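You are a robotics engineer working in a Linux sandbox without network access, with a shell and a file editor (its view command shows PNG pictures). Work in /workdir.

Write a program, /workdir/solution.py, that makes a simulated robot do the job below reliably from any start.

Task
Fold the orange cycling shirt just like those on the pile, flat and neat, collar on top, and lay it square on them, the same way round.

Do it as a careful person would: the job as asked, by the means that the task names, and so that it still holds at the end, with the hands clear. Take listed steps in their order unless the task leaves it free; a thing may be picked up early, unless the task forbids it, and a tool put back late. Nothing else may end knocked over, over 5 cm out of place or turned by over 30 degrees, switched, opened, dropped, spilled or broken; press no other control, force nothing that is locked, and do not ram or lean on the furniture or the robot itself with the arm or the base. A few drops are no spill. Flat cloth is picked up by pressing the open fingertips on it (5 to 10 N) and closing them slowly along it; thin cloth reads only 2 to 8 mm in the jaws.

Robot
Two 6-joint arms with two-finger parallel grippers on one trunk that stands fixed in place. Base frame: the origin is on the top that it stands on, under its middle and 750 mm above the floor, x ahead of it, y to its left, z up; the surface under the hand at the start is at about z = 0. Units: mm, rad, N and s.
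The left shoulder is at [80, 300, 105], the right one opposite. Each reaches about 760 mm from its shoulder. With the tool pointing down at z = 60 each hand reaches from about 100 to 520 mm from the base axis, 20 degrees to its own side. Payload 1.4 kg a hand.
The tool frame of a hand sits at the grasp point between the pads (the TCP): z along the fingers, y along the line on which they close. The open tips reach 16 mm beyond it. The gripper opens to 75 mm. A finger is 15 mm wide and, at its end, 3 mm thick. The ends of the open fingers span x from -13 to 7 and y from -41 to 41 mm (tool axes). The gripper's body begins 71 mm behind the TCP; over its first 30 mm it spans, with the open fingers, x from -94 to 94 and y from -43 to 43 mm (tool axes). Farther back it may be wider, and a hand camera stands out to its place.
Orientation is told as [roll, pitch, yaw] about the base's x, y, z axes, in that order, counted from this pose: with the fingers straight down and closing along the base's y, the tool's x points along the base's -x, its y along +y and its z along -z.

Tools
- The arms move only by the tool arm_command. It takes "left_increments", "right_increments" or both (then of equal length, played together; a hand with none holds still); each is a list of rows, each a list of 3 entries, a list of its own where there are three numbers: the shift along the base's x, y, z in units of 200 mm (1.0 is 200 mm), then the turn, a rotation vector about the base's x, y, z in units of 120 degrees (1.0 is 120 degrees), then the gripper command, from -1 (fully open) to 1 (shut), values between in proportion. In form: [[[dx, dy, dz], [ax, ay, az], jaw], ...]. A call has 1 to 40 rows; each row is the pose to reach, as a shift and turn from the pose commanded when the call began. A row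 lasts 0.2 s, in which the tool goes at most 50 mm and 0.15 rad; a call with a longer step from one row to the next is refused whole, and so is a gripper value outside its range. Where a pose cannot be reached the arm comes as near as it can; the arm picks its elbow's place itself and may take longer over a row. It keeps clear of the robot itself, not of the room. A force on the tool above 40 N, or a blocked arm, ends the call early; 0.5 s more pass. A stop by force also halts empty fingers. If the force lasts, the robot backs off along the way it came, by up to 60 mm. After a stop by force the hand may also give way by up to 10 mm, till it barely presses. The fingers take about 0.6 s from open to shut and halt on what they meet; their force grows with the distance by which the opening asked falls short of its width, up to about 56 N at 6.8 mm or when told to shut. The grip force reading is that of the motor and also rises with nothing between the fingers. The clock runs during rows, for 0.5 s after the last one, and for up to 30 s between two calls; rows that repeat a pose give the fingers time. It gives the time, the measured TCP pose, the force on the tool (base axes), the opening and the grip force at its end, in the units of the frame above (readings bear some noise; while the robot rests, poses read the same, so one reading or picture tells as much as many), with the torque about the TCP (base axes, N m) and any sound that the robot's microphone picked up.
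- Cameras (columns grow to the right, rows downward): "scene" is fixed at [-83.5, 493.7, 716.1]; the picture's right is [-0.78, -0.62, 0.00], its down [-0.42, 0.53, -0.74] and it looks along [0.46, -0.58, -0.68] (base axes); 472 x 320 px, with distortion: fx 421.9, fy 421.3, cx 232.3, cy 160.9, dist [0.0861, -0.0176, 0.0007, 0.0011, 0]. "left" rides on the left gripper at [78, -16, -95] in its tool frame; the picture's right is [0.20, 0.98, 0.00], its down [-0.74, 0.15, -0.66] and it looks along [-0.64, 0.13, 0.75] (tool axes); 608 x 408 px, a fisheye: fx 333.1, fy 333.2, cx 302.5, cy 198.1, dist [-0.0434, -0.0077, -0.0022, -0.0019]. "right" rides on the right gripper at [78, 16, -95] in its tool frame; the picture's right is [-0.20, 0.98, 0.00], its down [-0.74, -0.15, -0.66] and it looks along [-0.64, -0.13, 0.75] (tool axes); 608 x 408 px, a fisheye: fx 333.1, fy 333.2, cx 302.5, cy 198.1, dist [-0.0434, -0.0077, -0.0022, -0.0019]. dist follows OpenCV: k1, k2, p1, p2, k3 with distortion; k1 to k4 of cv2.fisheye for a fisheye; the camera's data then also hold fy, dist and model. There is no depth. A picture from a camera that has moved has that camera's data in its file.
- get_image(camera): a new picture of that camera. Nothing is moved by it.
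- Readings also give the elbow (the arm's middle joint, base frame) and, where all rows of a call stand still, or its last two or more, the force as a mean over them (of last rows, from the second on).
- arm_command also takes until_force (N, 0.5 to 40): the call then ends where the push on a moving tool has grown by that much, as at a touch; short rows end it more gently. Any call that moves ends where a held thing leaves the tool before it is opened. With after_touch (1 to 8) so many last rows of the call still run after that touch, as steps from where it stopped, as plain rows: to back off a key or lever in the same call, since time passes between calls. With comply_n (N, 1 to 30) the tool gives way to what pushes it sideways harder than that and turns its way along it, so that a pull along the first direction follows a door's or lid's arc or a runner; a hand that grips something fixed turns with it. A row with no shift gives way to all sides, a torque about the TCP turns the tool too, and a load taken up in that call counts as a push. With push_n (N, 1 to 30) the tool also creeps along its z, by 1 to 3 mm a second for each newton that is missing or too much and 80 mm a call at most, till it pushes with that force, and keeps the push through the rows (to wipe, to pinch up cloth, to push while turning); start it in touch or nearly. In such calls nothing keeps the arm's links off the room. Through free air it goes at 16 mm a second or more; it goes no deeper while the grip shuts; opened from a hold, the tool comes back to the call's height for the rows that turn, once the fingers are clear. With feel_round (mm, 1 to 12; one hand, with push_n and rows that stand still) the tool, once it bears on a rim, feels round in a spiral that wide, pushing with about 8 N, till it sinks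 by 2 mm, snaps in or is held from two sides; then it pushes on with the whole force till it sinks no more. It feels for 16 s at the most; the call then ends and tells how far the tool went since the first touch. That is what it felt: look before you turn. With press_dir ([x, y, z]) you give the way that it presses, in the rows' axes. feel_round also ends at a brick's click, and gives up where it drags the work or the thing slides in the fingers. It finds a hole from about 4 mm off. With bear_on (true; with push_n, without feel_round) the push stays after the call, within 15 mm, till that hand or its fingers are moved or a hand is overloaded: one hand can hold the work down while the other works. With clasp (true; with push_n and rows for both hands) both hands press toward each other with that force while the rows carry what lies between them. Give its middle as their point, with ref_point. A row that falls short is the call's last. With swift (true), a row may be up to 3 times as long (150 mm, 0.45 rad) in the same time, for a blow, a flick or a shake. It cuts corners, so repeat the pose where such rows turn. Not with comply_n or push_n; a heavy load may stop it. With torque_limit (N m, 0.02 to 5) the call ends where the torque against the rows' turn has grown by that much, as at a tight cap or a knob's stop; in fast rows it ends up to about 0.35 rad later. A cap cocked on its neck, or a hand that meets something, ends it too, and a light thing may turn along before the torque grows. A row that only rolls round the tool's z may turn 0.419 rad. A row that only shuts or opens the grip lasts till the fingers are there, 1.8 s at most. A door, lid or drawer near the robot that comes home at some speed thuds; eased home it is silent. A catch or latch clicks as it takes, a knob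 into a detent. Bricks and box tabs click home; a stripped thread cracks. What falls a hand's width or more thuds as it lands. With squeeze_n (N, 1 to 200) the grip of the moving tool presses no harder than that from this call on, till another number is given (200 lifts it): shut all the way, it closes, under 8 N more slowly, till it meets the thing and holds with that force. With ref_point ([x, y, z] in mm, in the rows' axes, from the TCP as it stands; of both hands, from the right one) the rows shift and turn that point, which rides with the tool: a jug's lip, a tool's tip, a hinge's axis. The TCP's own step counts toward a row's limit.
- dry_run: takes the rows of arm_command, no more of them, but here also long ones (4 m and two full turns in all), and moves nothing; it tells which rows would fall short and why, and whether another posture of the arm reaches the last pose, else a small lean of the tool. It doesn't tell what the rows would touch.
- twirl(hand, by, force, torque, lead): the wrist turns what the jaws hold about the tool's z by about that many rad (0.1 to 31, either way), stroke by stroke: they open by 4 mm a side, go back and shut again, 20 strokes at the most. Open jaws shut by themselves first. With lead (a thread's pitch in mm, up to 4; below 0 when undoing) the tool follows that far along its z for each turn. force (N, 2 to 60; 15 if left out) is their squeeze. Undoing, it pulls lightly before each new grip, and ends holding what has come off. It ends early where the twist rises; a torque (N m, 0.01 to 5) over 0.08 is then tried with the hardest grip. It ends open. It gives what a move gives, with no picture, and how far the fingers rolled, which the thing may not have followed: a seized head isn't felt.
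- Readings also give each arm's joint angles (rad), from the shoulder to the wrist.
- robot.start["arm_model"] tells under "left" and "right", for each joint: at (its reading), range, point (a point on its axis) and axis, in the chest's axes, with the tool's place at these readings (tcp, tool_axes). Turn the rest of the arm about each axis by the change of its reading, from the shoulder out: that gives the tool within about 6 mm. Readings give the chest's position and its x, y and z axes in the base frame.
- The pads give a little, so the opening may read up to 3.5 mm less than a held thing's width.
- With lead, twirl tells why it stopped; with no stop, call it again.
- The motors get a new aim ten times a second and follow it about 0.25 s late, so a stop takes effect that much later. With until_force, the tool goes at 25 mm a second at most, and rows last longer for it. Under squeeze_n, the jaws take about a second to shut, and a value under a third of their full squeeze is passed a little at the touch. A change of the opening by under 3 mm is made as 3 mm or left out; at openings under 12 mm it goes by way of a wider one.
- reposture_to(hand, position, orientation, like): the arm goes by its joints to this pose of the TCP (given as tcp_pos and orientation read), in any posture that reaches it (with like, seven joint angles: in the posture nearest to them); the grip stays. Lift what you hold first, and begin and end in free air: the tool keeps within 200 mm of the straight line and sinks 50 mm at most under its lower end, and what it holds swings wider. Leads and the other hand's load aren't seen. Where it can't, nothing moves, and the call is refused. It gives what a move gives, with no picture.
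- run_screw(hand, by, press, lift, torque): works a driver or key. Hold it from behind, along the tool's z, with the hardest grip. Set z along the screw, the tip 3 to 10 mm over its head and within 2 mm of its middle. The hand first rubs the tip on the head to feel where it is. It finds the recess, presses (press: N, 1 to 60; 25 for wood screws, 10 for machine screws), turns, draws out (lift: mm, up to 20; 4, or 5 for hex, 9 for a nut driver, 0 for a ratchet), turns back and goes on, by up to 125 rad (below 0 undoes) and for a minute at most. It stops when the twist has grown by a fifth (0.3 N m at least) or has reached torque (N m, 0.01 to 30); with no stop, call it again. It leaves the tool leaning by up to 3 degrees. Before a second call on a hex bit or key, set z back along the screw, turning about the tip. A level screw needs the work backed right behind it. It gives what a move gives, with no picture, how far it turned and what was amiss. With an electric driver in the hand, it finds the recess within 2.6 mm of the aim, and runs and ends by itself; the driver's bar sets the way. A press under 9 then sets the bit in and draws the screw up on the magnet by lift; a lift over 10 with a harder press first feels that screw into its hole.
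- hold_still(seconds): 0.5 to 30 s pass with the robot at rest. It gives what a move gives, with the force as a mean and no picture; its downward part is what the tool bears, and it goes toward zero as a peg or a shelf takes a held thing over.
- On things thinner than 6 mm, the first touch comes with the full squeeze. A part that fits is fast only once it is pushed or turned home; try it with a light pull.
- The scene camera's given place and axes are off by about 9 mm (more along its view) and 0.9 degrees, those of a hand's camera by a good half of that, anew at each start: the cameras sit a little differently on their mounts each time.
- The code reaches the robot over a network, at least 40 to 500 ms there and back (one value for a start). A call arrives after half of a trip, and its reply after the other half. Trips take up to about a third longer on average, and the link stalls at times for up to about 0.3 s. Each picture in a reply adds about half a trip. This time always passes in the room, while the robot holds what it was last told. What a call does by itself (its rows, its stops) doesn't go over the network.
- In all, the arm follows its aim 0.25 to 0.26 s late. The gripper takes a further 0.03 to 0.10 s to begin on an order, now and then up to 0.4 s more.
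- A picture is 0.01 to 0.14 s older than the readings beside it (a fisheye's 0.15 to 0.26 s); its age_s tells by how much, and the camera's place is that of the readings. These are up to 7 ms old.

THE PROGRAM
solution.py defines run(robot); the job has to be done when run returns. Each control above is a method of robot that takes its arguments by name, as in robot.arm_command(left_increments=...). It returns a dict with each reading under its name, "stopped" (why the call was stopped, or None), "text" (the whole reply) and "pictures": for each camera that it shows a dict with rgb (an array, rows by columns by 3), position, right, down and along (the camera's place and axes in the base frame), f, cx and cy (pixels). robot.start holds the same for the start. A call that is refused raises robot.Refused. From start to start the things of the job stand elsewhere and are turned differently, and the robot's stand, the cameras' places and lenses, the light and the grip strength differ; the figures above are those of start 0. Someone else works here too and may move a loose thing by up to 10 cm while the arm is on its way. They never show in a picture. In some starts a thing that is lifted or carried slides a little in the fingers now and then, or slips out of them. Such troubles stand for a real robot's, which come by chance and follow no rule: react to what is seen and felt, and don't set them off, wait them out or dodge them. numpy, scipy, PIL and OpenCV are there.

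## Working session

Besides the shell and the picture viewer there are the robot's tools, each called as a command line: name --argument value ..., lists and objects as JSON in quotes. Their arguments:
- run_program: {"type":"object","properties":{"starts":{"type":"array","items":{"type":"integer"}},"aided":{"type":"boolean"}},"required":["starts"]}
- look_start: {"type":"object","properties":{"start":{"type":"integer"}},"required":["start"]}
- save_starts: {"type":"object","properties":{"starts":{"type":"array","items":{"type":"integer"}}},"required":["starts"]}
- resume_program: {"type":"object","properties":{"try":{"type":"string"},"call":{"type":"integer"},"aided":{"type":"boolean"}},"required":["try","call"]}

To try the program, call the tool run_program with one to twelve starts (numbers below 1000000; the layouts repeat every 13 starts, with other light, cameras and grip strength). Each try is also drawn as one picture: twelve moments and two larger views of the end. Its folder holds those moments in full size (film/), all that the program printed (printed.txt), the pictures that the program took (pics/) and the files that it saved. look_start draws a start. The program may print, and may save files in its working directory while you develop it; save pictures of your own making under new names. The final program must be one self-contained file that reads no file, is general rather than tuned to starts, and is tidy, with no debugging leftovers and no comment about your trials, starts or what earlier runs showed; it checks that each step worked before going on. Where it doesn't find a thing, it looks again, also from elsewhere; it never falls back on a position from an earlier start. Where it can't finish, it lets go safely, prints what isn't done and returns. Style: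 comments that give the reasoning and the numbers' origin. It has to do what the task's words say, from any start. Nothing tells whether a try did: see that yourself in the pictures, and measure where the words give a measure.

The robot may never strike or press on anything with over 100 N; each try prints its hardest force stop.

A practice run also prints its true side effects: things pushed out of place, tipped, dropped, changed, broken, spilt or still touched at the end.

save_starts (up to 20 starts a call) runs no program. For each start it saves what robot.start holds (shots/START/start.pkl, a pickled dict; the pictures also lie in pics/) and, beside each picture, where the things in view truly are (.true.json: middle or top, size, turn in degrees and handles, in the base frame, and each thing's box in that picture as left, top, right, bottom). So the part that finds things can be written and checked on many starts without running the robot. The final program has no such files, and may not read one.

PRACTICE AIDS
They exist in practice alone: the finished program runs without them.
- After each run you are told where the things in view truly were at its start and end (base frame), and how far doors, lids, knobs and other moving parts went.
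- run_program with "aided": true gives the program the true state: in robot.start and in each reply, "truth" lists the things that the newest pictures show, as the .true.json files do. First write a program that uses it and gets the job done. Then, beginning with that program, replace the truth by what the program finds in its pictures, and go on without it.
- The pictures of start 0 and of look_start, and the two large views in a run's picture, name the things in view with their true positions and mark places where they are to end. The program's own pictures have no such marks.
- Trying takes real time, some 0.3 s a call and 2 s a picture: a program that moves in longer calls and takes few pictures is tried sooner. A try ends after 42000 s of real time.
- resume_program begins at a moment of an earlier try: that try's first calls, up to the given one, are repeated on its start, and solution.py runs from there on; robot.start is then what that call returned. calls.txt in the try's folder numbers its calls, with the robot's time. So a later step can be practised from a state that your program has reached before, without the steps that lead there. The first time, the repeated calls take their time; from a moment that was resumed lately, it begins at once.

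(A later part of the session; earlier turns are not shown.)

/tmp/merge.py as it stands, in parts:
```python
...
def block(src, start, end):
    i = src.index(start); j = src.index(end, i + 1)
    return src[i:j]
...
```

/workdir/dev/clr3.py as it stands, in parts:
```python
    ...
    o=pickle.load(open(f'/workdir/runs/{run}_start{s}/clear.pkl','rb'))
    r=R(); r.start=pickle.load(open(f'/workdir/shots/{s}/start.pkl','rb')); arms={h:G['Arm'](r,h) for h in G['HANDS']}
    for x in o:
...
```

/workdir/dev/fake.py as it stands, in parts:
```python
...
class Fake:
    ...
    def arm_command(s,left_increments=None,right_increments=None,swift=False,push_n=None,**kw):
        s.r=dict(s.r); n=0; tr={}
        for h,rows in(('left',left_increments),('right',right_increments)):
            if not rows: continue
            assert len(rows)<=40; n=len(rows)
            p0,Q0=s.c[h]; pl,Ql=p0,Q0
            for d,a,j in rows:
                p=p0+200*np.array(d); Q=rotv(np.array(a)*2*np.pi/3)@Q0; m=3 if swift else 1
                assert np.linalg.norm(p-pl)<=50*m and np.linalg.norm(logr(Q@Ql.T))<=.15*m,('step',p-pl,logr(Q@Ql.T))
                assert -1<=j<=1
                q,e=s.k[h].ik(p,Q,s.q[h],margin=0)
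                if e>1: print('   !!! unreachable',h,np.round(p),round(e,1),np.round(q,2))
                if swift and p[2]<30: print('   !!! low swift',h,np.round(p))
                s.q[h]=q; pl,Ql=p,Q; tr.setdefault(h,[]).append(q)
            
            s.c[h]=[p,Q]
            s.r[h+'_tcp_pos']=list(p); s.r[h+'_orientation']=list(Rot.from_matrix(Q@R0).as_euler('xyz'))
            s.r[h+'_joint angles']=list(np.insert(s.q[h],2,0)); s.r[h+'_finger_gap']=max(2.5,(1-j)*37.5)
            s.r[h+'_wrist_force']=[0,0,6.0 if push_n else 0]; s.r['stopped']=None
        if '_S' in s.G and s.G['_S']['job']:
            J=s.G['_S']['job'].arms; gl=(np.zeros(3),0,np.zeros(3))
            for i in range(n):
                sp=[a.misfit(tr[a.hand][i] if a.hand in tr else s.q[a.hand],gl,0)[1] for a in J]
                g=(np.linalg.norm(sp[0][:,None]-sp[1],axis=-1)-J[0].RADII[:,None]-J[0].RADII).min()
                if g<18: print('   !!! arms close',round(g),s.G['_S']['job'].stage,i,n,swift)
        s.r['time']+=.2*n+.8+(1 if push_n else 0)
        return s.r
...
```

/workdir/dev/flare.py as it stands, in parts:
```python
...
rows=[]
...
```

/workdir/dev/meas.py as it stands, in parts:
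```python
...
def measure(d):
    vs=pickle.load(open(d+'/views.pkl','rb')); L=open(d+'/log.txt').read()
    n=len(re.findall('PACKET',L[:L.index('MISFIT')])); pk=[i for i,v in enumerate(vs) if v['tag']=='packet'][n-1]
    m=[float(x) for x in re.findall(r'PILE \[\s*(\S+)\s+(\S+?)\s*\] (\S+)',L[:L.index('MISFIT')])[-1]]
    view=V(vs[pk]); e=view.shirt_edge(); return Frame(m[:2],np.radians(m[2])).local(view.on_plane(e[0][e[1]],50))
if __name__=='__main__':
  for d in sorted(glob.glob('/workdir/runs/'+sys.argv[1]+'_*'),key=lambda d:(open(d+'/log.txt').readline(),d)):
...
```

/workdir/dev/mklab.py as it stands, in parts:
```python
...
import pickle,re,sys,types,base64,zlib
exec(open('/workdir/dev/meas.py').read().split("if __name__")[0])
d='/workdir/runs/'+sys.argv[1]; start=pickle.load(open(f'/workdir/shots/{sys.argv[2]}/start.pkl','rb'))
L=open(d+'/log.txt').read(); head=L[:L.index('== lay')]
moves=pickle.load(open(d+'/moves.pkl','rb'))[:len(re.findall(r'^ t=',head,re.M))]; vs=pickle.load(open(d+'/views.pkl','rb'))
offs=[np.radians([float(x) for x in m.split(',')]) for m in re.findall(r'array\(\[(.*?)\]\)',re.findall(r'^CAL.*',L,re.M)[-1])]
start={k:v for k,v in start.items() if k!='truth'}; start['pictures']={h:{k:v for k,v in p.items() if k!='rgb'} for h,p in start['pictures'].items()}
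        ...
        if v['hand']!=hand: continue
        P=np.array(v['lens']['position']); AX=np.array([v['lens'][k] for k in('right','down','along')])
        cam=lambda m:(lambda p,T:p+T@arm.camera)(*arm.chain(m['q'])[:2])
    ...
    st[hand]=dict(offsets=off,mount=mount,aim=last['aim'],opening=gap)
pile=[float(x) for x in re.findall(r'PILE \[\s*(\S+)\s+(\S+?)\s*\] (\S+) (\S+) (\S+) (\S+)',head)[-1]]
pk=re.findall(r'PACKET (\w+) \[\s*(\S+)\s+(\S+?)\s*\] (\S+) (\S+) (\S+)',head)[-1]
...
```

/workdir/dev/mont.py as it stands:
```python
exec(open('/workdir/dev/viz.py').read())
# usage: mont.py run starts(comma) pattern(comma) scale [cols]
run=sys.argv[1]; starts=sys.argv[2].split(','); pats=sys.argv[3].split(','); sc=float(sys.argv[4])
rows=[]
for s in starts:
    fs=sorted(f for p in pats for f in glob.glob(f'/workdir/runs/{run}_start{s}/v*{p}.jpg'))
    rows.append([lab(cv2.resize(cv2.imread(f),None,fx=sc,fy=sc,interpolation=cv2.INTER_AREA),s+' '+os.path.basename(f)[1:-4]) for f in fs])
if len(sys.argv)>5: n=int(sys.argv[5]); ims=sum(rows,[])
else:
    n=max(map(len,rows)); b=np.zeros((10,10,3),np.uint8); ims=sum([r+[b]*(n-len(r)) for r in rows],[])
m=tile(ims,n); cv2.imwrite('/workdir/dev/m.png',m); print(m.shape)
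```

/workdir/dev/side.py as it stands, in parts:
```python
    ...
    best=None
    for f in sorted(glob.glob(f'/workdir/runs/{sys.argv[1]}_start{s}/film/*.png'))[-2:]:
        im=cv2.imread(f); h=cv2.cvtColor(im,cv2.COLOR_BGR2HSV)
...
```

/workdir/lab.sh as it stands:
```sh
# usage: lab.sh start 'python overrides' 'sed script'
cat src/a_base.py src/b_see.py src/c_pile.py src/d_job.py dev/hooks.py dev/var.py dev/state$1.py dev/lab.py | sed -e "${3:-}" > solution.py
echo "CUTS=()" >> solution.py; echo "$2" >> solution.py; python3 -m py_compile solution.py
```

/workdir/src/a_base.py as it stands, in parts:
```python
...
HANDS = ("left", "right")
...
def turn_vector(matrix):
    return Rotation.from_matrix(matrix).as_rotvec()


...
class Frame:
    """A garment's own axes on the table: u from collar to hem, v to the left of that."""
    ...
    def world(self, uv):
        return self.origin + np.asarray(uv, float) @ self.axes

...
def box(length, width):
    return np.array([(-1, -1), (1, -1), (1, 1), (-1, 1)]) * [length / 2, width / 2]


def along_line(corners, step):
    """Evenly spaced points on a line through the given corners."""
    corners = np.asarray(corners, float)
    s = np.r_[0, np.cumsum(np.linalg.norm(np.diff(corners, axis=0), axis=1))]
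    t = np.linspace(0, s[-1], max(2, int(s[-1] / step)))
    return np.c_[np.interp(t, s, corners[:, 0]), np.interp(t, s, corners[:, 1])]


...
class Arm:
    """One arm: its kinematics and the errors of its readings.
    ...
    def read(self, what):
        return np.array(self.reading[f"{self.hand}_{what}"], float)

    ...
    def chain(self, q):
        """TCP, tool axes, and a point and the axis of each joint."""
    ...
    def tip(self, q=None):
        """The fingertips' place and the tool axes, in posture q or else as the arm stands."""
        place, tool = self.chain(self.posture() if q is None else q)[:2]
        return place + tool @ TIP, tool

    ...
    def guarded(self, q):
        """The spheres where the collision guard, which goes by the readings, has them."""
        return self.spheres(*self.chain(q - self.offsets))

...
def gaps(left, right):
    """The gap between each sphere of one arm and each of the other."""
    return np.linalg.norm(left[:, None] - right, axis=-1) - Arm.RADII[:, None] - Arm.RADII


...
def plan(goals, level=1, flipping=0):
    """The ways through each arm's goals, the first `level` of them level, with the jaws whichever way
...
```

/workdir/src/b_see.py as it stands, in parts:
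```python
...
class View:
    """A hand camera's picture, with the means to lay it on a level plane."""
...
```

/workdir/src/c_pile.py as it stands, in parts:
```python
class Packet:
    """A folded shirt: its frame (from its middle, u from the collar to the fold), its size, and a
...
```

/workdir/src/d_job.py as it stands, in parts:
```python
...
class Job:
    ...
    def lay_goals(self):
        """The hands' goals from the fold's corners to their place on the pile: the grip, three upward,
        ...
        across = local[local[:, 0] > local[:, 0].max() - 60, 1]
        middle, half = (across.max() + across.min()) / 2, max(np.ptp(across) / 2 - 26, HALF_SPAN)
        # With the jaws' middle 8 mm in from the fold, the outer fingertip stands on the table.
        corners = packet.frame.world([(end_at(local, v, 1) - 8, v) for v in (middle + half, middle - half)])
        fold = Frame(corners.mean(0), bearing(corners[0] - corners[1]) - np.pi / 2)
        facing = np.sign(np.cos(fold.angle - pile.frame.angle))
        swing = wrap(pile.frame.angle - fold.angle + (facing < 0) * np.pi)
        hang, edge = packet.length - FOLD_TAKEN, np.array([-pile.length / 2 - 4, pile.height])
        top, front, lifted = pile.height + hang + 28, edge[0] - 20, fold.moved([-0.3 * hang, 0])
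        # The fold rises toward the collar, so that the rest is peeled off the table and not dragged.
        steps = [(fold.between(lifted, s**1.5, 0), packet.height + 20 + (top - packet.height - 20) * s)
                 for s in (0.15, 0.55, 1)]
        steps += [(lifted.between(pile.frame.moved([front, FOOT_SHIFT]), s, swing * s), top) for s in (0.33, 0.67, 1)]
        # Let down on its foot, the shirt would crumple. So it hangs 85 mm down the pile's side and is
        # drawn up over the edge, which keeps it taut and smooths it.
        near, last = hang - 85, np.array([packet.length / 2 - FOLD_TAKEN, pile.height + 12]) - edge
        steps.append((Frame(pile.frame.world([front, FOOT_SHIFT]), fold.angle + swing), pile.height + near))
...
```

```bash
cd /workdir && grep -E "PLAN|GAP|MISFIT|real|PACKET|APART" runs/026_start67/log.txt | cut -c1-170; python3 dev/mont.py 026 67 S,final 1 3
```

```text
PACKET right [ 405. -176.] 169.9 225.0 171.0
  PLANDETAIL [ 315. -115.    2.] [ 292. -200.    2.] sep 89 gap 37 9 9 -23/  7 cam 0.9  31/  6 cam-0.9 [ 1.   0.6  1.4  0.7  1.4 -0.8] [ 0.2 -0.3  2.6  0.5  1.2 -1. ]
  PLANDETAIL [ 319. -114.   56.] [ 294. -202.   56.] sep 92 gap 34 9 9 -24/  8 cam 0.9  27/  6 cam-0.9 [ 1.   0.6  1.3  0.9  1.3 -0.8] [ 0.3 -0.3  2.3  0.8  1.2 -1. ]
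  PLANDETAIL [ 339. -119.  153.] [ 314. -208.  153.] sep 92 gap 38 9 9 -27/ 14 cam 0.9  24/ 11 cam-0.9 [ 1.   0.5  1.1  1.   1.4 -0.9] [ 0.3 -0.3  1.9  1.1  1.3 -1. ]
  PLANDETAIL [ 371. -128.  262.] [ 346. -217.  262.] sep 92 gap 66 11 11 -35/ 25 cam 0.8  25/ 19 cam-0.9 [ 0.9  0.5  0.8  1.1  1.4 -1. ] [ 0.3 -0.2  1.5  1.3  1.4 -1.1]
  PLANDETAIL [334. -29. 262.] [ 314. -119.  262.] sep 92 gap 38 9 9 -26/ 16 cam 0.9  28/  7 cam-0.9 [ 0.9  0.4  0.8  1.5  1.4 -0.9] [ 0.6 -0.   1.3  1.5  1.3 -0.8]
  PLANDETAIL [296.  73. 262.] [281. -18. 262.] sep 92 gap 34 9 9 -23/ 14 cam 0.9  31/  1 cam-0.9 [ 0.8  0.   1.2  1.5  1.4 -1. ] [ 0.8  0.2  1.1  1.4  1.3 -0.6]
  PLANDETAIL [259. 172. 261.] [250.  81. 262.] sep 92 gap 32 9 9 -14/ 23 cam 1.0  37/ -2 cam-0.8 [ 0.7 -0.3  1.5  1.5  1.6 -0.9] [ 1.   0.3  0.9  1.4  1.3 -0.4]
  PLANDETAIL [259. 172. 149.] [250.  81. 149.] sep 92 gap 28 9 9 -14/ 10 cam 1.0  25/-20 cam-0.9 [ 0.6 -0.3  1.9  1.2  1.4 -1.1] [ 0.9  0.5  1.   1.3  1.  -0.4]
  PLANDETAIL [322. 166. 151.] [313.  75. 151.] sep 92 gap 31 9 9 -19/ 12 cam 0.9  28/ -9 cam-0.9 [ 0.5 -0.2  1.8  1.2  1.3 -1.2] [ 0.9  0.6  1.   1.3  1.2 -0.5]
  PLANDETAIL [362. 163. 145.] [352.  71. 145.] sep 92 gap 33 9 9 -22/ 10 cam 0.9  27/ -2 cam-0.9 [ 0.4 -0.   1.7  1.2  1.2 -1.3] [ 0.8  0.6  0.9  1.3  1.3 -0.6]
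  PLANDETAIL [404. 159. 126.] [395.  67. 126.] sep 92 gap 35 9 9 -22/  8 cam 0.9  26/  2 cam-0.9 [ 0.3  0.2  1.6  1.2  1.2 -1.3] [ 0.8  0.7  0.8  1.2  1.3 -0.6]
  PLANDETAIL [435. 156. 102.] [426.  64. 102.] sep 92 gap 34 11 11 -22/  7 cam 0.9  26/  3 cam-0.9 [ 0.3  0.3  1.5  1.1  1.2 -1.4] [ 0.7  0.8  0.8  1.2  1.3 -0.7]
  PLANDETAIL [458. 154.  75.] [448.  62.  75.] sep 92 gap 33 11 11 -22/  6 cam 0.9  26/  2 cam-0.9 [ 0.3  0.4  1.4  1.1  1.2 -1.4] [ 0.7  0.9  0.7  1.2  1.3 -0.7]
  PLANDETAIL [470. 153.  54.] [461.  61.  54.] sep 92 gap 33 11 11 -22/  4 cam 0.9  26/  2 cam-0.9 [ 0.3  0.5  1.4  1.1  1.2 -1.4] [ 0.7  0.9  0.7  1.1  1.3 -0.7]
PLAN lr 20.5
GAP lay 6.1 7.5
APART 23.37 3
PACKET left [389. 118.] 359.0 226.0 186.0
MISFIT [-11.   0.   9.  -6.] [ 10.   3. -15.   0.   0.  -1.] [1.72 0.76] 0.08
real 1339
(920, 1422, 3)
```

View /workdir/dev/m.png

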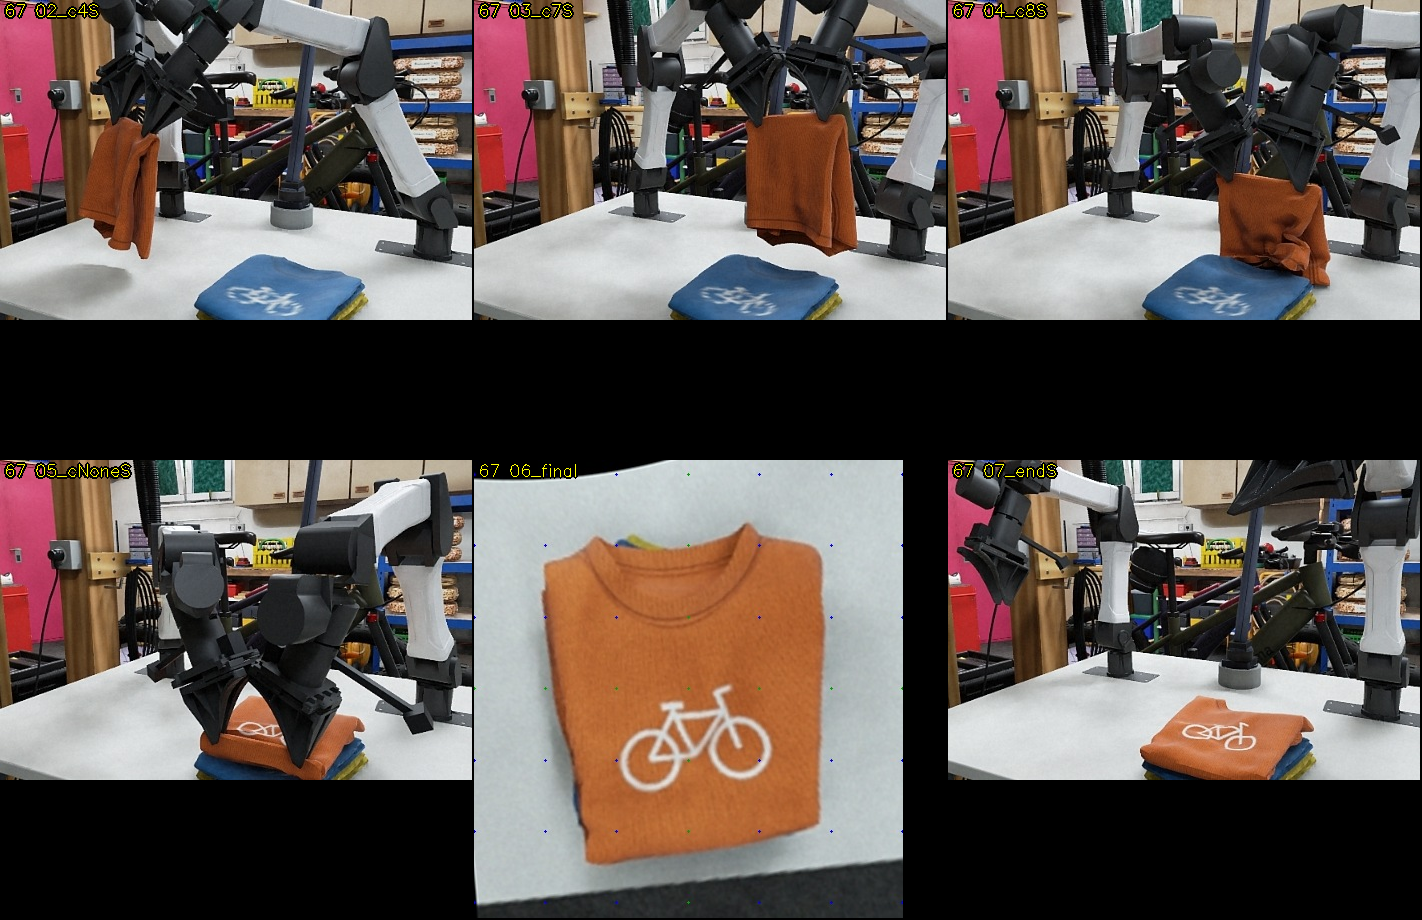

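```bash
cd /workdir && sh lab.sh 67 'CUTS=(8,9)' 's/edge\[0\] - 20, fold/edge[0] - 38, fold/'; grep -n "top, front, lifted =" solution.py
```

```text
1596:        top, front, lifted = pile.height + hang + 28, edge[0] - 38, fold.moved([-0.3 * hang, 0])
```

resume_program --try "023_start67" --call 103

```text
start 67: the program ran to its end; ended at 203 s after 30 calls; force stops 0; side effects: shirt pile was pushed out of place; picture: runs/027_start67/film.png
truly, at the start (base frame, mm): orange cycling shirt middle [274.0, -3.0, 2.0], its own corners (two of the hem, then the upper outer ends) [[509.0, 159.0, 2.0], [502.0, -174.0, 2.0], [154.0, -253.0, 3.0], [164.0, 252.0, 3.0]], the middle of its top edge [71.0, 1.0, 2.0], 100% lying open; folded blue shirt middle [323.0, 481.0, 31.0], turned 121.0 degrees; folded yellow shirt middle [310.0, 486.0, 10.0], turned 118.0 degrees
truly, at the end (base frame, mm): orange cycling shirt middle [382.0, 126.0, 54.0], its own corners (two of the hem, then the upper outer ends) [[283.0, 87.0, 47.0], [298.0, 213.0, 51.0], [304.0, 109.0, 49.0], [328.0, 171.0, 58.0]], the middle of its top edge [277.0, 139.0, 43.0], 28% lying open; folded blue shirt middle [387.0, 117.0, 31.0], turned 83.0 degrees; folded yellow shirt middle [377.0, 127.0, 10.0], turned 80.0 degrees
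```

```bash
cd /workdir && grep -E "PLAN |GAP|MISFIT|real|PACKET|APART" runs/027_start67/log.txt | cut -c1-170; python3 dev/mont.py 027 67 S,final 1 3
```

```text
PACKET right [ 405. -176.] 169.9 225.0 171.0
PLAN lr 23.9
GAP lay 6.5 4.4
APART 22.88 3
PACKET left [380. 128.] 351.3 230.0 193.0
MISFIT [  9.   3.  -6. -11.] [  0.  -9. -14.  28.  13.  -2.] [-8.33 10.19] -0.05
real 585
(1380, 1422, 3)
```

View /workdir/dev/m.png

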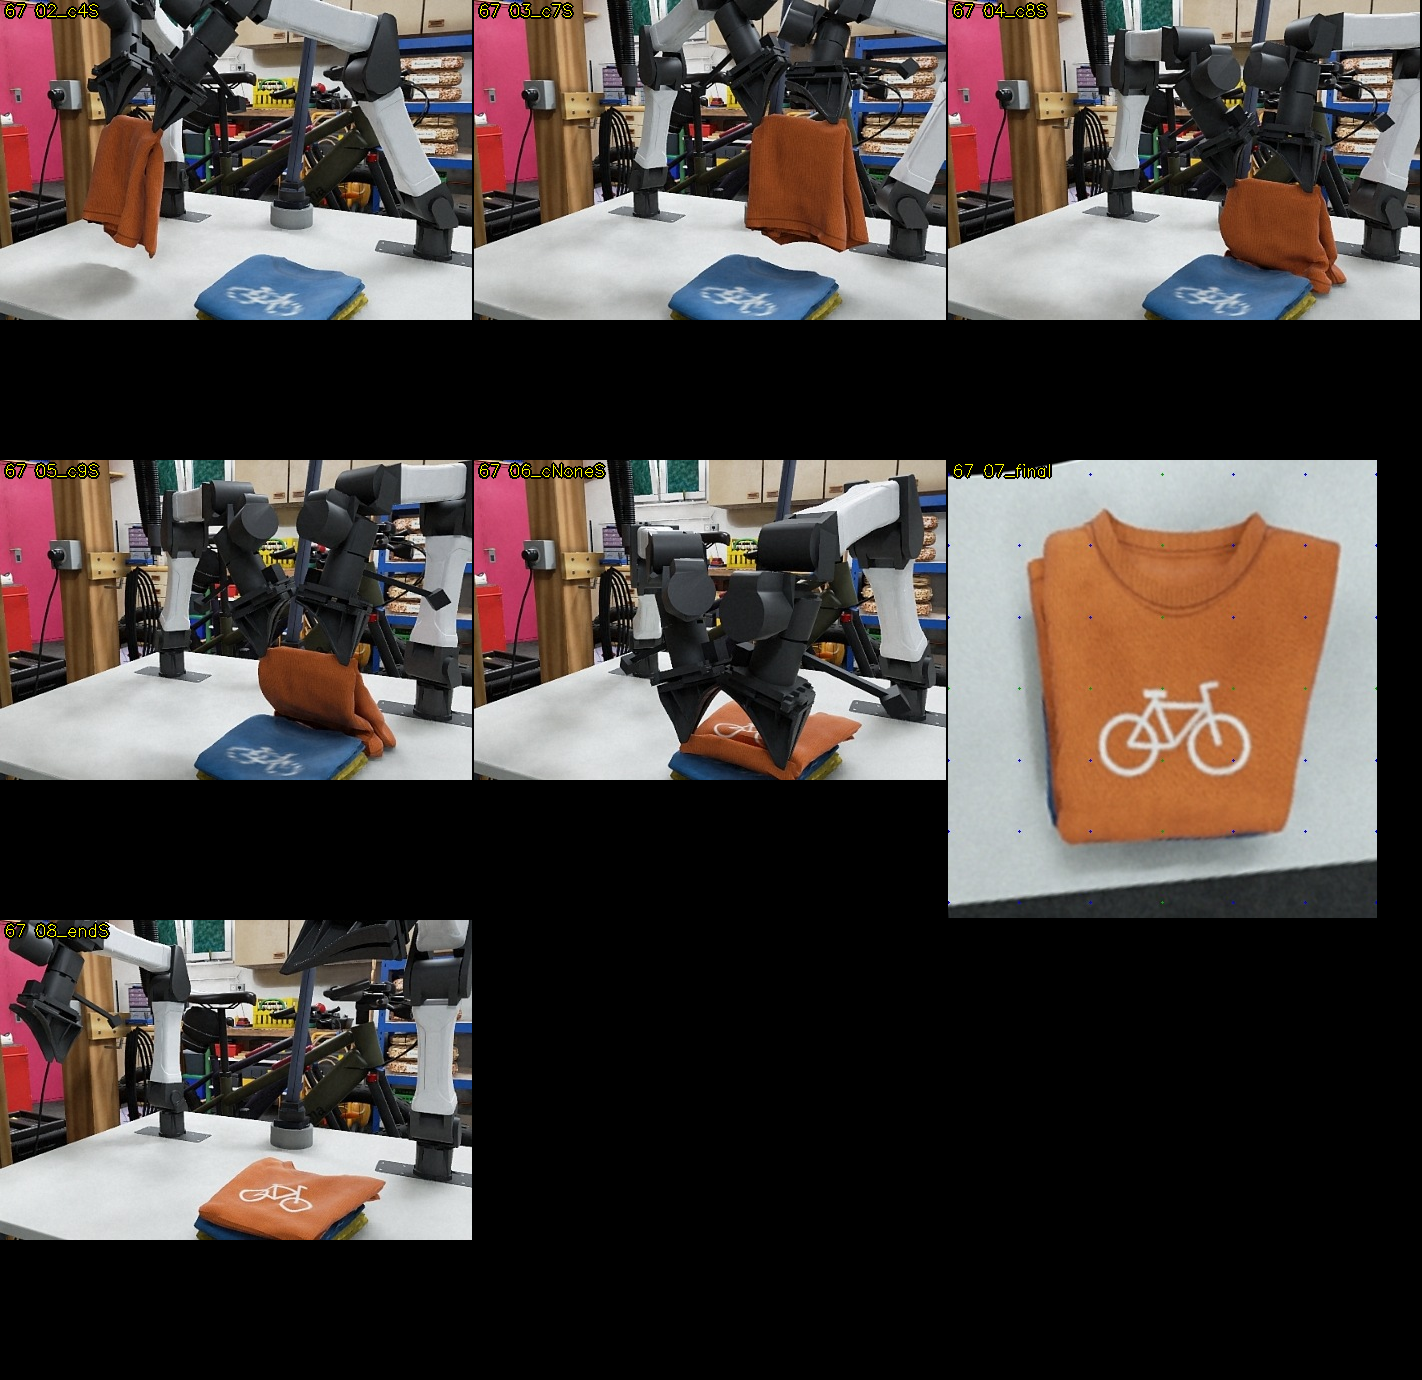

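```bash
cd /workdir && cat > dev/hang.py <<'E'
"""the two hand views of the hanging shirt in each try, with calibrated poses"""
import pickle,re,sys,types,glob,json,os
exec(open('/workdir/dev/meas.py').read().split("if __name__")[0])
def note(*a): pass
START0=pickle.load(open('/workdir/shots/67/start.pkl','rb'))
def hang_views(d):
    s=d.split('start')[1]; start=pickle.load(open(f'/workdir/shots/{s}/start.pkl','rb'))
    L=open(d+'/log.txt').read(); head=L[:L.index('BARE')]
    allm=pickle.load(open(d+'/moves.pkl','rb')); moves=allm[:len(re.findall(r'^ t=',head,re.M))]; vs=pickle.load(open(d+'/views.pkl','rb'))
    offs=[np.radians([float(x) for x in m.split(',')]) for m in re.findall(r'array\(\[(.*?)\]\)',re.findall(r'^CAL.*',L,re.M)[-1])]
    robot=types.SimpleNamespace(start=start); out=[]
    for hand,off in zip(HANDS,offs):
        arm=Arm(robot,hand); A=[];b=[]
        cam=lambda m:(lambda p,T:p+T@arm.camera)(*arm.chain(m['q'])[:2])
        for v in vs:
            if v['hand']!=hand: continue
            P=np.array(v['lens']['position']); AX=np.array([v['lens'][k] for k in('right','down','along')])
            m=min((m for m in allm if m['hand']==hand),key=lambda m:np.linalg.norm(cam(m)-P))
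            if np.linalg.norm(cam(m)-P)>3: continue
            _,tool,points,axes=arm.chain(m['q']); S=np.block([[axes.T,tool,np.zeros((3,3))],[np.cross(axes,P-points).T,np.zeros((3,3)),tool]])
            e=np.r_[turn_vector((AX.T@v['pose'][1]).T),v['pose'][0]-P]; W=np.r_[[300]*3,1,1,1][:,None]
            A.append(S[:,6:]*W); b.append((e-S[:,:6]@off)*W[:,0])
        arm.offsets=off
        if A: arm.mount=np.linalg.lstsq(np.vstack(A),np.concatenate(b),rcond=None)[0]
        m=[m for m in moves if m['hand']==hand][-1]
        js=min(glob.glob(d+f'/pics/*_{hand}.json'),key=lambda f:np.linalg.norm(np.array(json.load(open(f))['position'])-cam(m)))
        pic=json.load(open(js)); pic['rgb']=cv2.imread(js[:-4]+'png')[:,:,::-1]
        if 'f' not in pic: pic['f']=pic['fx']
        q=np.zeros(7); q[Arm.JOINTS]=m['q']; arm.reading={hand+'_joint angles':q}; arm.opening=0
        out.append(View(pic,arm))
    p=[float(x) for x in re.findall(r'PILE \[\s*(\S+)\s+(\S+?)\s*\] (\S+) (\S+) (\S+) (\S+)',head)[-1]]
    return out,Packet(Frame(p[:2],np.radians(p[2])),*p[3:])
if __name__=='__main__':
    ims=[]
    for s in sys.argv[2].split(','):
        vs,pile=hang_views(f'/workdir/runs/{sys.argv[1]}_start{s}'); ims.append(np.hstack([v.rgb[:,:,::-1] for v in vs]))
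    cv2.imwrite('/workdir/dev/m.png',np.vstack(ims))
E
ls shots | tr '\n' ' '; python3 dev/hang.py 023 67,70,75
```

```text
0 1 10 11 12 13 14 15 16 17 18 19 2 20 22 23 24 25 3 4 5 6 67 7 70 75 8 9 
```

save_starts --starts '[52,53,54,55,56,57,58,59,60,62,63,64,65,66,68,69,71,72,73,74]'

```text
shots/52: start.pkl, pics/000_scene.true.json, pics/000_right.true.json, pics/000_left.true.json
shots/53: start.pkl, pics/000_scene.true.json, pics/000_right.true.json, pics/000_left.true.json
shots/54: start.pkl, pics/000_scene.true.json, pics/000_right.true.json, pics/000_left.true.json
shots/55: start.pkl, pics/000_scene.true.json, pics/000_right.true.json, pics/000_left.true.json
shots/56: start.pkl, pics/000_scene.true.json, pics/000_right.true.json, pics/000_left.true.json
shots/57: start.pkl, pics/000_scene.true.json, pics/000_right.true.json, pics/000_left.true.json
shots/58: start.pkl, pics/000_scene.true.json, pics/000_right.true.json, pics/000_left.true.json
shots/59: start.pkl, pics/000_scene.true.json, pics/000_right.true.json, pics/000_left.true.json
shots/60: start.pkl, pics/000_scene.true.json, pics/000_right.true.json, pics/000_left.true.json
shots/62: start.pkl, pics/000_scene.true.json, pics/000_right.true.json, pics/000_left.true.json
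shots/63: start.pkl, pics/000_scene.true.json, pics/000_right.true.json, pics/000_left.true.json
shots/64: start.pkl, pics/000_scene.true.json, pics/000_right.true.json, pics/000_left.true.json
shots/65: start.pkl, pics/000_scene.true.json, pics/000_right.true.json, pics/000_left.true.json
shots/66: start.pkl, pics/000_scene.true.json, pics/000_right.true.json, pics/000_left.true.json
shots/68: start.pkl, pics/000_scene.true.json, pics/000_right.true.json, pics/000_left.true.json
shots/69: start.pkl, pics/000_scene.true.json, pics/000_right.true.json, pics/000_left.true.json
shots/71: start.pkl, pics/000_scene.true.json, pics/000_right.true.json, pics/000_left.true.json
shots/72: start.pkl, pics/000_scene.true.json, pics/000_right.true.json, pics/000_left.true.json
shots/73: start.pkl, pics/000_scene.true.json, pics/000_right.true.json, pics/000_left.true.json
shots/74: start.pkl, pics/000_scene.true.json, pics/000_right.true.json, pics/000_left.true.json
```

View /workdir/dev/m.png

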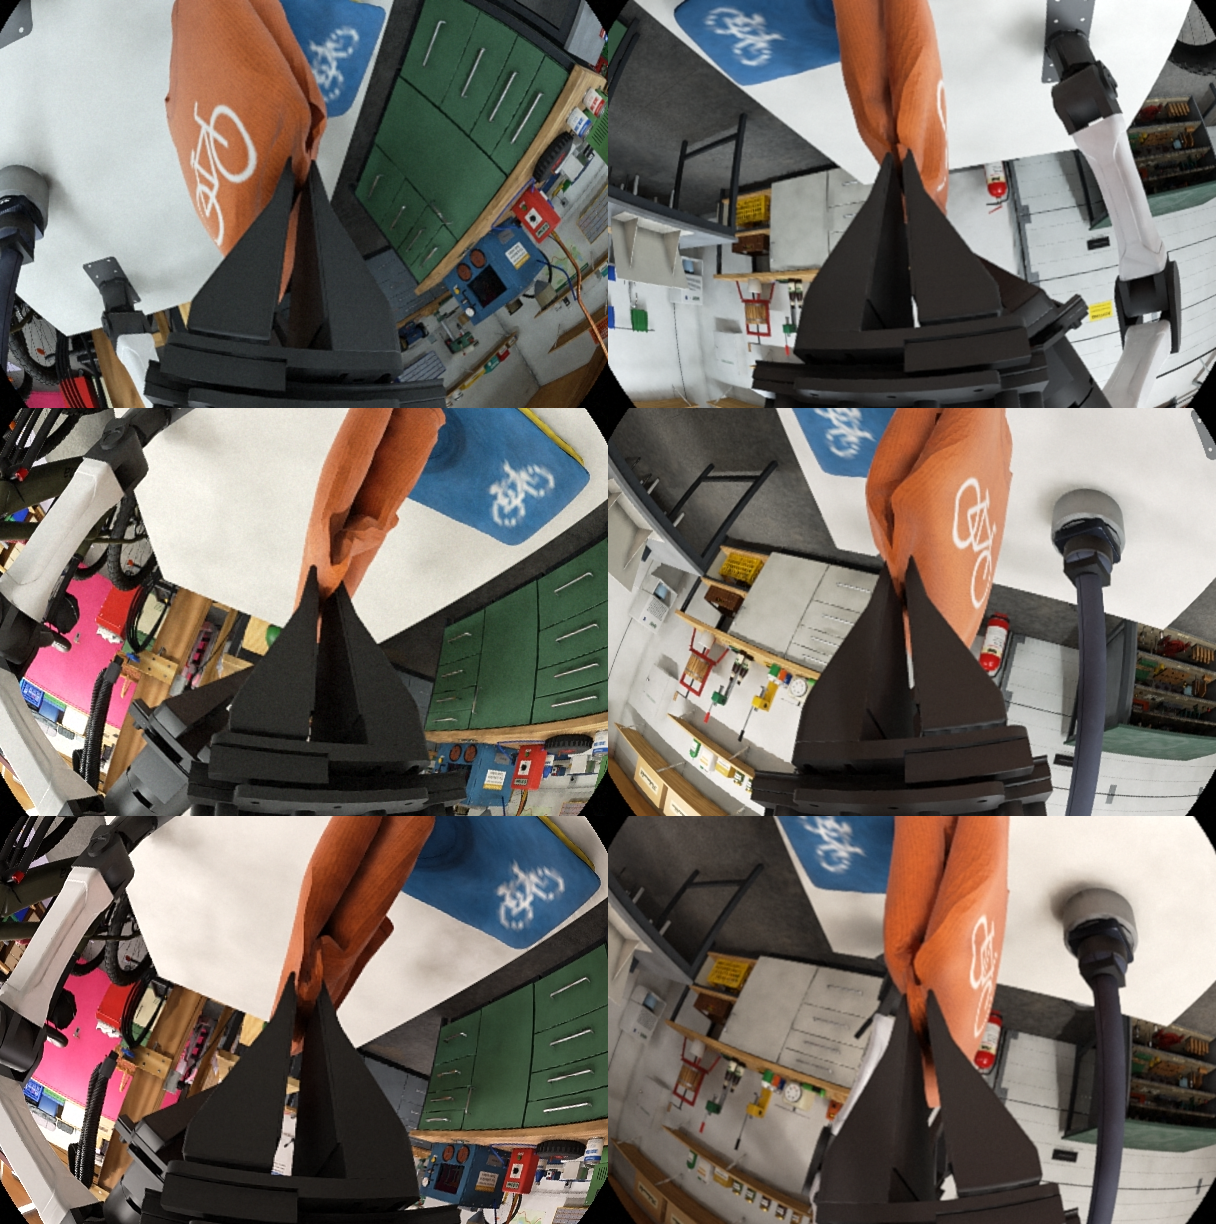

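```bash
cd /workdir && cat > dev/front.py <<'E'
import pickle,re,sys,types,glob
def note(*a): pass
src=''.join(open(f'/workdir/src/{f}.py').read() for f in('a_base','b_see','c_pile','d_job')).replace('edge[0] - 20, fold','edge[0] - FRONT, fold'); exec(src)
for s in sys.argv[1].split(','):
    d=f'/workdir/runs/023_start{s}'; L=open(d+'/log.txt').read(); head=L[:L.index('== lay')]
    job=Job(types.SimpleNamespace(start=pickle.load(open(f'/workdir/shots/{s}/start.pkl','rb'))))
    p=[float(x) for x in re.findall(r'PILE \[\s*(\S+)\s+(\S+?)\s*\] (\S+) (\S+) (\S+) (\S+)',head)[-1]]
    k=[float(x) for x in re.findall(r'PACKET \w+ \[\s*(\S+)\s+(\S+?)\s*\] (\S+) (\S+) (\S+)',head)[-1]]
    job.pile=Packet(Frame(p[:2],np.radians(p[2])),*p[3:]); job.packet=Packet(Frame(k[:2],np.radians(k[2])),*k[3:])
    for a in job.arms: a.pile=job.pile
    c=box(k[3],k[4]); job.outline=job.packet.frame.world(along_line(np.vstack([c,c[:1]]),2))
    for FRONT in (20,30,38):
        goals=job.lay_goals(); ways,cost=plan(dict(zip(job.arms,goals))); A,B=job.arms; o=[]
        for i in (6,7):
            g=gaps(A.guarded(ways[A][i]),B.guarded(ways[B][i])).min()
            o.append('gap %2.0f '%g+' '.join('e%.0f fw%3.0f'%(np.linalg.norm(a.tip(ways[a][i])[0]-gl[i][0]),np.degrees(np.arcsin(a.tip(ways[a][i])[1][:2,2]@job.pile.frame.axes[0]))) for a,gl in zip(job.arms,goals)))
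        print(s,'L%d'%(int(s)%13),p[:3],FRONT,'cost %.0f'%cost,' | '.join(o),flush=True)
E
(python3 dev/front.py 64,69,70,71,75,65 > /tmp/f1.txt &  python3 dev/front.py 66,67,68,72,73,74 > /tmp/f2.txt; wait); cat /tmp/f1.txt /tmp/f2.txt
```

```text
64 L12 [276.0, 122.0, 46.8] 20 cost 15 gap 66 e0 fw-11 e0 fw 21 | gap 35 e0 fw  3 e0 fw  1
64 L12 [276.0, 122.0, 46.8] 30 cost 15 gap 65 e0 fw-12 e0 fw 21 | gap 35 e0 fw  2 e0 fw  0
64 L12 [276.0, 122.0, 46.8] 38 cost 15 gap 64 e0 fw-12 e0 fw 21 | gap 35 e0 fw  1 e0 fw  0
69 L4 [288.0, 123.0, 40.1] 20 cost 15 gap 69 e0 fw -9 e0 fw 18 | gap 35 e0 fw  1 e0 fw -3
69 L4 [288.0, 123.0, 40.1] 30 cost 15 gap 68 e0 fw-10 e0 fw 18 | gap 35 e0 fw  1 e0 fw -3
69 L4 [288.0, 123.0, 40.1] 38 cost 15 gap 68 e0 fw-10 e0 fw 18 | gap 35 e0 fw  1 e0 fw -3
70 L5 [278.0, 106.0, 48.2] 20 cost 15 gap 66 e0 fw-12 e0 fw 23 | gap 35 e0 fw  3 e0 fw  2
70 L5 [278.0, 106.0, 48.2] 30 cost 15 gap 65 e0 fw-12 e0 fw 23 | gap 35 e0 fw  2 e0 fw  2
70 L5 [278.0, 106.0, 48.2] 38 cost 15 gap 65 e0 fw-13 e0 fw 23 | gap 35 e0 fw  1 e0 fw  2
71 L6 [279.0, 106.0, 47.3] 20 cost 15 gap 65 e0 fw-11 e0 fw 22 | gap 35 e0 fw  3 e0 fw  2
71 L6 [279.0, 106.0, 47.3] 30 cost 15 gap 64 e0 fw-12 e0 fw 22 | gap 35 e0 fw  2 e0 fw  1
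71 L6 [279.0, 106.0, 47.3] 38 cost 15 gap 64 e0 fw-12 e0 fw 22 | gap 35 e0 fw  1 e0 fw  1
75 L10 [276.0, 135.0, 47.5] 20 cost 15 gap 73 e0 fw-11 e0 fw 21 | gap 35 e0 fw  3 e0 fw  1
75 L10 [276.0, 135.0, 47.5] 30 cost 15 gap 72 e0 fw-12 e0 fw 20 | gap 35 e0 fw  2 e0 fw  1
75 L10 [276.0, 135.0, 47.5] 38 cost 15 gap 71 e0 fw-12 e0 fw 20 | gap 35 e0 fw  1 e0 fw  0
65 L0 [340.0, 76.0, 18.0] 20 cost 15 gap 63 e0 fw  2 e0 fw  8 | gap 36 e0 fw  3 e0 fw -9
65 L0 [340.0, 76.0, 18.0] 30 cost 15 gap 64 e0 fw  1 e0 fw  7 | gap 35 e0 fw  2 e0 fw -7
65 L0 [340.0, 76.0, 18.0] 38 cost 15 gap 64 e0 fw  1 e0 fw  7 | gap 35 e0 fw  3 e0 fw-10
66 L1 [372.0, 69.0, 16.2] 20 cost 15 gap 72 e0 fw  7 e0 fw 11 | gap 35 e0 fw  1 e0 fw -6
66 L1 [372.0, 69.0, 16.2] 30 cost 15 gap 72 e0 fw  6 e0 fw 11 | gap 34 e0 fw  2 e0 fw -5
66 L1 [372.0, 69.0, 16.2] 38 cost 15 gap 73 e0 fw  6 e0 fw 11 | gap 35 e0 fw  1 e0 fw -6
67 L2 [387.0, 117.0, 354.1] 20 cost 19 gap 35 e1 fw 32 e0 fw -0 | gap 34 e0 fw 14 e0 fw-19
67 L2 [387.0, 117.0, 354.1] 30 cost 22 gap 35 e1 fw 38 e0 fw  1 | gap 34 e0 fw 14 e0 fw-19
67 L2 [387.0, 117.0, 354.1] 38 cost 25 gap 35 e2 fw 41 e0 fw  1 | gap 34 e0 fw 14 e0 fw-19
68 L3 [319.0, 95.0, 19.6] 20 cost 17 gap 81 e1 fw -1 e0 fw  8 | gap 35 e0 fw  0 e0 fw -8
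68 L3 [319.0, 95.0, 19.6] 30 cost 19 gap 77 e1 fw  7 e0 fw  9 | gap 34 e0 fw  8 e0 fw -7
68 L3 [319.0, 95.0, 19.6] 38 cost 19 gap 81 e1 fw  6 e0 fw  7 | gap 34 e0 fw -9 e0 fw  2
72 L7 [333.0, 87.0, 19.8] 20 cost 14 gap 64 e0 fw  2 e0 fw  7 | gap 35 e0 fw  4 e0 fw -9
72 L7 [333.0, 87.0, 19.8] 30 cost 14 gap 65 e0 fw  1 e0 fw  7 | gap 35 e0 fw  3 e0 fw -9
72 L7 [333.0, 87.0, 19.8] 38 cost 14 gap 65 e0 fw  1 e0 fw  7 | gap 35 e0 fw  3 e0 fw -9
73 L8 [321.0, 77.0, 2.9] 20 cost 17 gap 64 e1 fw 18 e0 fw  1 | gap 34 e0 fw  9 e0 fw-13
73 L8 [321.0, 77.0, 2.9] 30 cost 21 gap 69 e2 fw 17 e0 fw  0 | gap 34 e0 fw  6 e0 fw-15
73 L8 [321.0, 77.0, 2.9] 38 cost 24 gap 72 e2 fw 16 e0 fw -0 | gap 34 e0 fw  4 e0 fw-17
74 L9 [310.0, 49.0, 3.5] 20 cost 15 gap 67 e0 fw  7 e0 fw  0 | gap 35 e0 fw  6 e0 fw-14
74 L9 [310.0, 49.0, 3.5] 30 cost 15 gap 70 e0 fw  4 e0 fw -0 | gap 35 e0 fw  5 e0 fw-14
74 L9 [310.0, 49.0, 3.5] 38 cost 15 gap 70 e1 fw  3 e0 fw -1 | gap 34 e0 fw-15 e0 fw  5
```

```bash
cd /workdir && cat >> dev/flare.py <<'E'
if len(sys.argv)>2:
  X=[]
  for run in sys.argv[1].split(','):
    for d in sorted(glob.glob('/workdir/runs/'+run+'_*')):
        L=open(d+'/log.txt').read()
        if 'MISFIT' not in L: continue
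        head=L[:L.index('MISFIT')]; lay=head[head.rindex('== lay'):]
        ln=np.array([[float(x) for x in m] for m in re.findall(r'(-?\d+)/\s*(-?\d+) cam\s*\S+\s+(-?\d+)/\s*(-?\d+) cam',lay)])
        f=rows[len(X)][0]; inn=np.c_[-ln[:,0],ln[:,2]]; dl=inn-inn[0]
        print(d[-11:],'flare %3.0f'%f,'grip',inn[0],'change at 3,6,7,9,last',*[dl[min(i,len(dl)-1)] for i in (3,6,7,9,99)])
        X.append([f,inn[0].sum(),dl[3].sum(),dl[6].sum(),dl[7].sum(),dl[9].sum(),dl[-1].sum(),dl[3:10].min(0).sum()])
  print(np.corrcoef(np.array(X).T)[0].round(2))
E
python3 dev/flare.py 021,022,023 x | tail -37
```

```text
[ 1.    0.21 -0.33  0.02 -0.09 -0.26 -0.2  -0.12] [ 17.3   8.9 125.6   5.8   6.5 172.  169.2 232.6] [9.8 1.9 3.4 0.8 0.7 6.8 7.8 5.4]
021_start39 flare   9 grip [20. 16.] change at 3,6,7,9,last [15.  3.] [11. 14.] [-2.  5.] [-4.  3.] [-6.  2.]
021_start40 flare  27 grip [21. 20.] change at 3,6,7,9,last [23. -8.] [ 3. 10.] [0. 4.] [-2.  1.] [-4. -2.]
021_start41 flare  48 grip [22. 19.] change at 3,6,7,9,last [22. -2.] [-24.  21.] [-13.   6.] [-5.  4.] [-4.  2.]
021_start42 flare   8 grip [18. 19.] change at 3,6,7,9,last [18.  0.] [14.  9.] [-7. -2.] [-2. -1.] [-3. -1.]
021_start43 flare  -2 grip [22. 18.] change at 3,6,7,9,last [18. -5.] [8. 4.] [-3.  1.] [-8.  0.] [-3. -2.]
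021_start44 flare  13 grip [19. 19.] change at 3,6,7,9,last [22. -7.] [9. 0.] [-4. -1.] [-3.  0.] [-5. -1.]
021_start45 flare  18 grip [22. 18.] change at 3,6,7,9,last [18. -3.] [5. 0.] [-12.   0.] [-9. -1.] [-4. -4.]
021_start46 flare   7 grip [20. 20.] change at 3,6,7,9,last [19. -4.] [ 7. 11.] [-1. -2.] [1. 1.] [-3.  0.]
021_start48 flare  25 grip [21. 20.] change at 3,6,7,9,last [20. -5.] [ 4. 11.] [-10.   3.] [-4.  3.] [-2. -1.]
021_start49 flare   3 grip [21. 17.] change at 3,6,7,9,last [21. -6.] [8. 4.] [-1.  4.] [-8.  5.] [-8. 14.]
021_start50 flare  22 grip [20. 20.] change at 3,6,7,9,last [21. -9.] [3. 7.] [-8. -1.] [-9.  2.] [-12.   9.]
021_start51 flare  20 grip [21. 21.] change at 3,6,7,9,last [20. -8.] [ 5. -1.] [-6.  1.] [-6.  2.] [-3.  2.]
022_start52 flare   6 grip [22. 18.] change at 3,6,7,9,last [17. -2.] [9. 9.] [-9. -2.] [-4. -1.] [-6.  2.]
022_start53 flare  19 grip [21. 21.] change at 3,6,7,9,last [12.  2.] [0. 8.] [1. 0.] [-3.  0.] [-5. -3.]
022_start54 flare  19 grip [23. 19.] change at 3,6,7,9,last [14.  1.] [-28.  22.] [-9.  5.] [-6.  5.] [-5.  2.]
022_start55 flare  16 grip [21. 20.] change at 3,6,7,9,last [19. -4.] [10. 10.] [-4.  2.] [-3.  3.] [-3.  0.]
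022_start56 flare  11 grip [21. 21.] change at 3,6,7,9,last [ 20. -11.] [8. 3.] [-6.  0.] [-5.  5.] [-3.  2.]
022_start57 flare  13 grip [23. 21.] change at 3,6,7,9,last [17. -7.] [ 3. -4.] [-9. -1.] [-7. -5.] [-10. -12.]
022_start58 flare  19 grip [22. 19.] change at 3,6,7,9,last [18. -3.] [ 5. -1.] [-10.   0.] [-7. -3.] [ -8. -10.]
022_start59 flare  22 grip [22. 18.] change at 3,6,7,9,last [16. -2.] [ 6. 13.] [-8.  3.] [-6.  3.] [-6.  0.]
022_start60 flare   9 grip [21. 20.] change at 3,6,7,9,last [16. -1.] [ 2. 10.] [-14.   7.] [-4.  6.] [-3.  0.]
022_start62 flare  19 grip [24. 19.] change at 3,6,7,9,last [ 18. -10.] [7. 3.] [-5.  1.] [-9.  3.] [-9. 12.]
022_start63 flare  14 grip [20. 20.] change at 3,6,7,9,last [20. -9.] [2. 7.] [-9. -1.] [-6.  0.] [-14.   7.]
023_start64 flare  20 grip [21. 20.] change at 3,6,7,9,last [19. -8.] [ 4. -1.] [-8.  0.] [-5.  0.] [-3.  2.]
023_start65 flare  24 grip [21. 19.] change at 3,6,7,9,last [15. -1.] [9. 7.] [-8. -4.] [-3. -2.] [-4.  0.]
023_start66 flare  18 grip [21. 21.] change at 3,6,7,9,last [21. -9.] [7. 6.] [-4.  5.] [-2.  2.] [-5. -2.]
023_start67 flare  43 grip [21. 22.] change at 3,6,7,9,last [12.  1.] [-18.  11.] [-14.   0.] [-5.  1.] [-6. -3.]
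023_start68 flare  12 grip [22. 19.] change at 3,6,7,9,last [18. -3.] [10.  9.] [-1. -1.] [-4.  0.] [-6.  1.]
023_start69 flare  25 grip [23. 21.] change at 3,6,7,9,last [17. -6.] [6. 1.] [-10.   0.] [-7. -4.] [-3. -1.]
023_start70 flare  21 grip [21. 20.] change at 3,6,7,9,last [20. -8.] [ 6. -1.] [-5. -2.] [-2.  1.] [-4.  0.]
023_start71 flare   8 grip [21. 20.] change at 3,6,7,9,last [20. -8.] [6. 0.] [-7. -1.] [-3.  1.] [-5.  0.]
023_start72 flare  19 grip [23. 20.] change at 3,6,7,9,last [16. -5.] [3. 7.] [-13.  -5.] [-5. -2.] [-6. -1.]
023_start73 flare   6 grip [21. 22.] change at 3,6,7,9,last [14. -1.] [3. 8.] [-7. -2.] [-3.  1.] [-2. -2.]
023_start74 flare  20 grip [21. 20.] change at 3,6,7,9,last [19. -4.] [ 6. 11.] [-4.  0.] [-2.  2.] [-2. -1.]
023_start75 flare  28 grip [25. 16.] change at 3,6,7,9,last [16. -9.] [4. 6.] [-5.  5.] [-6.  9.] [-10.  14.]
[ 1.    0.35  0.02 -0.49 -0.2   0.03 -0.03 -0.43]
```

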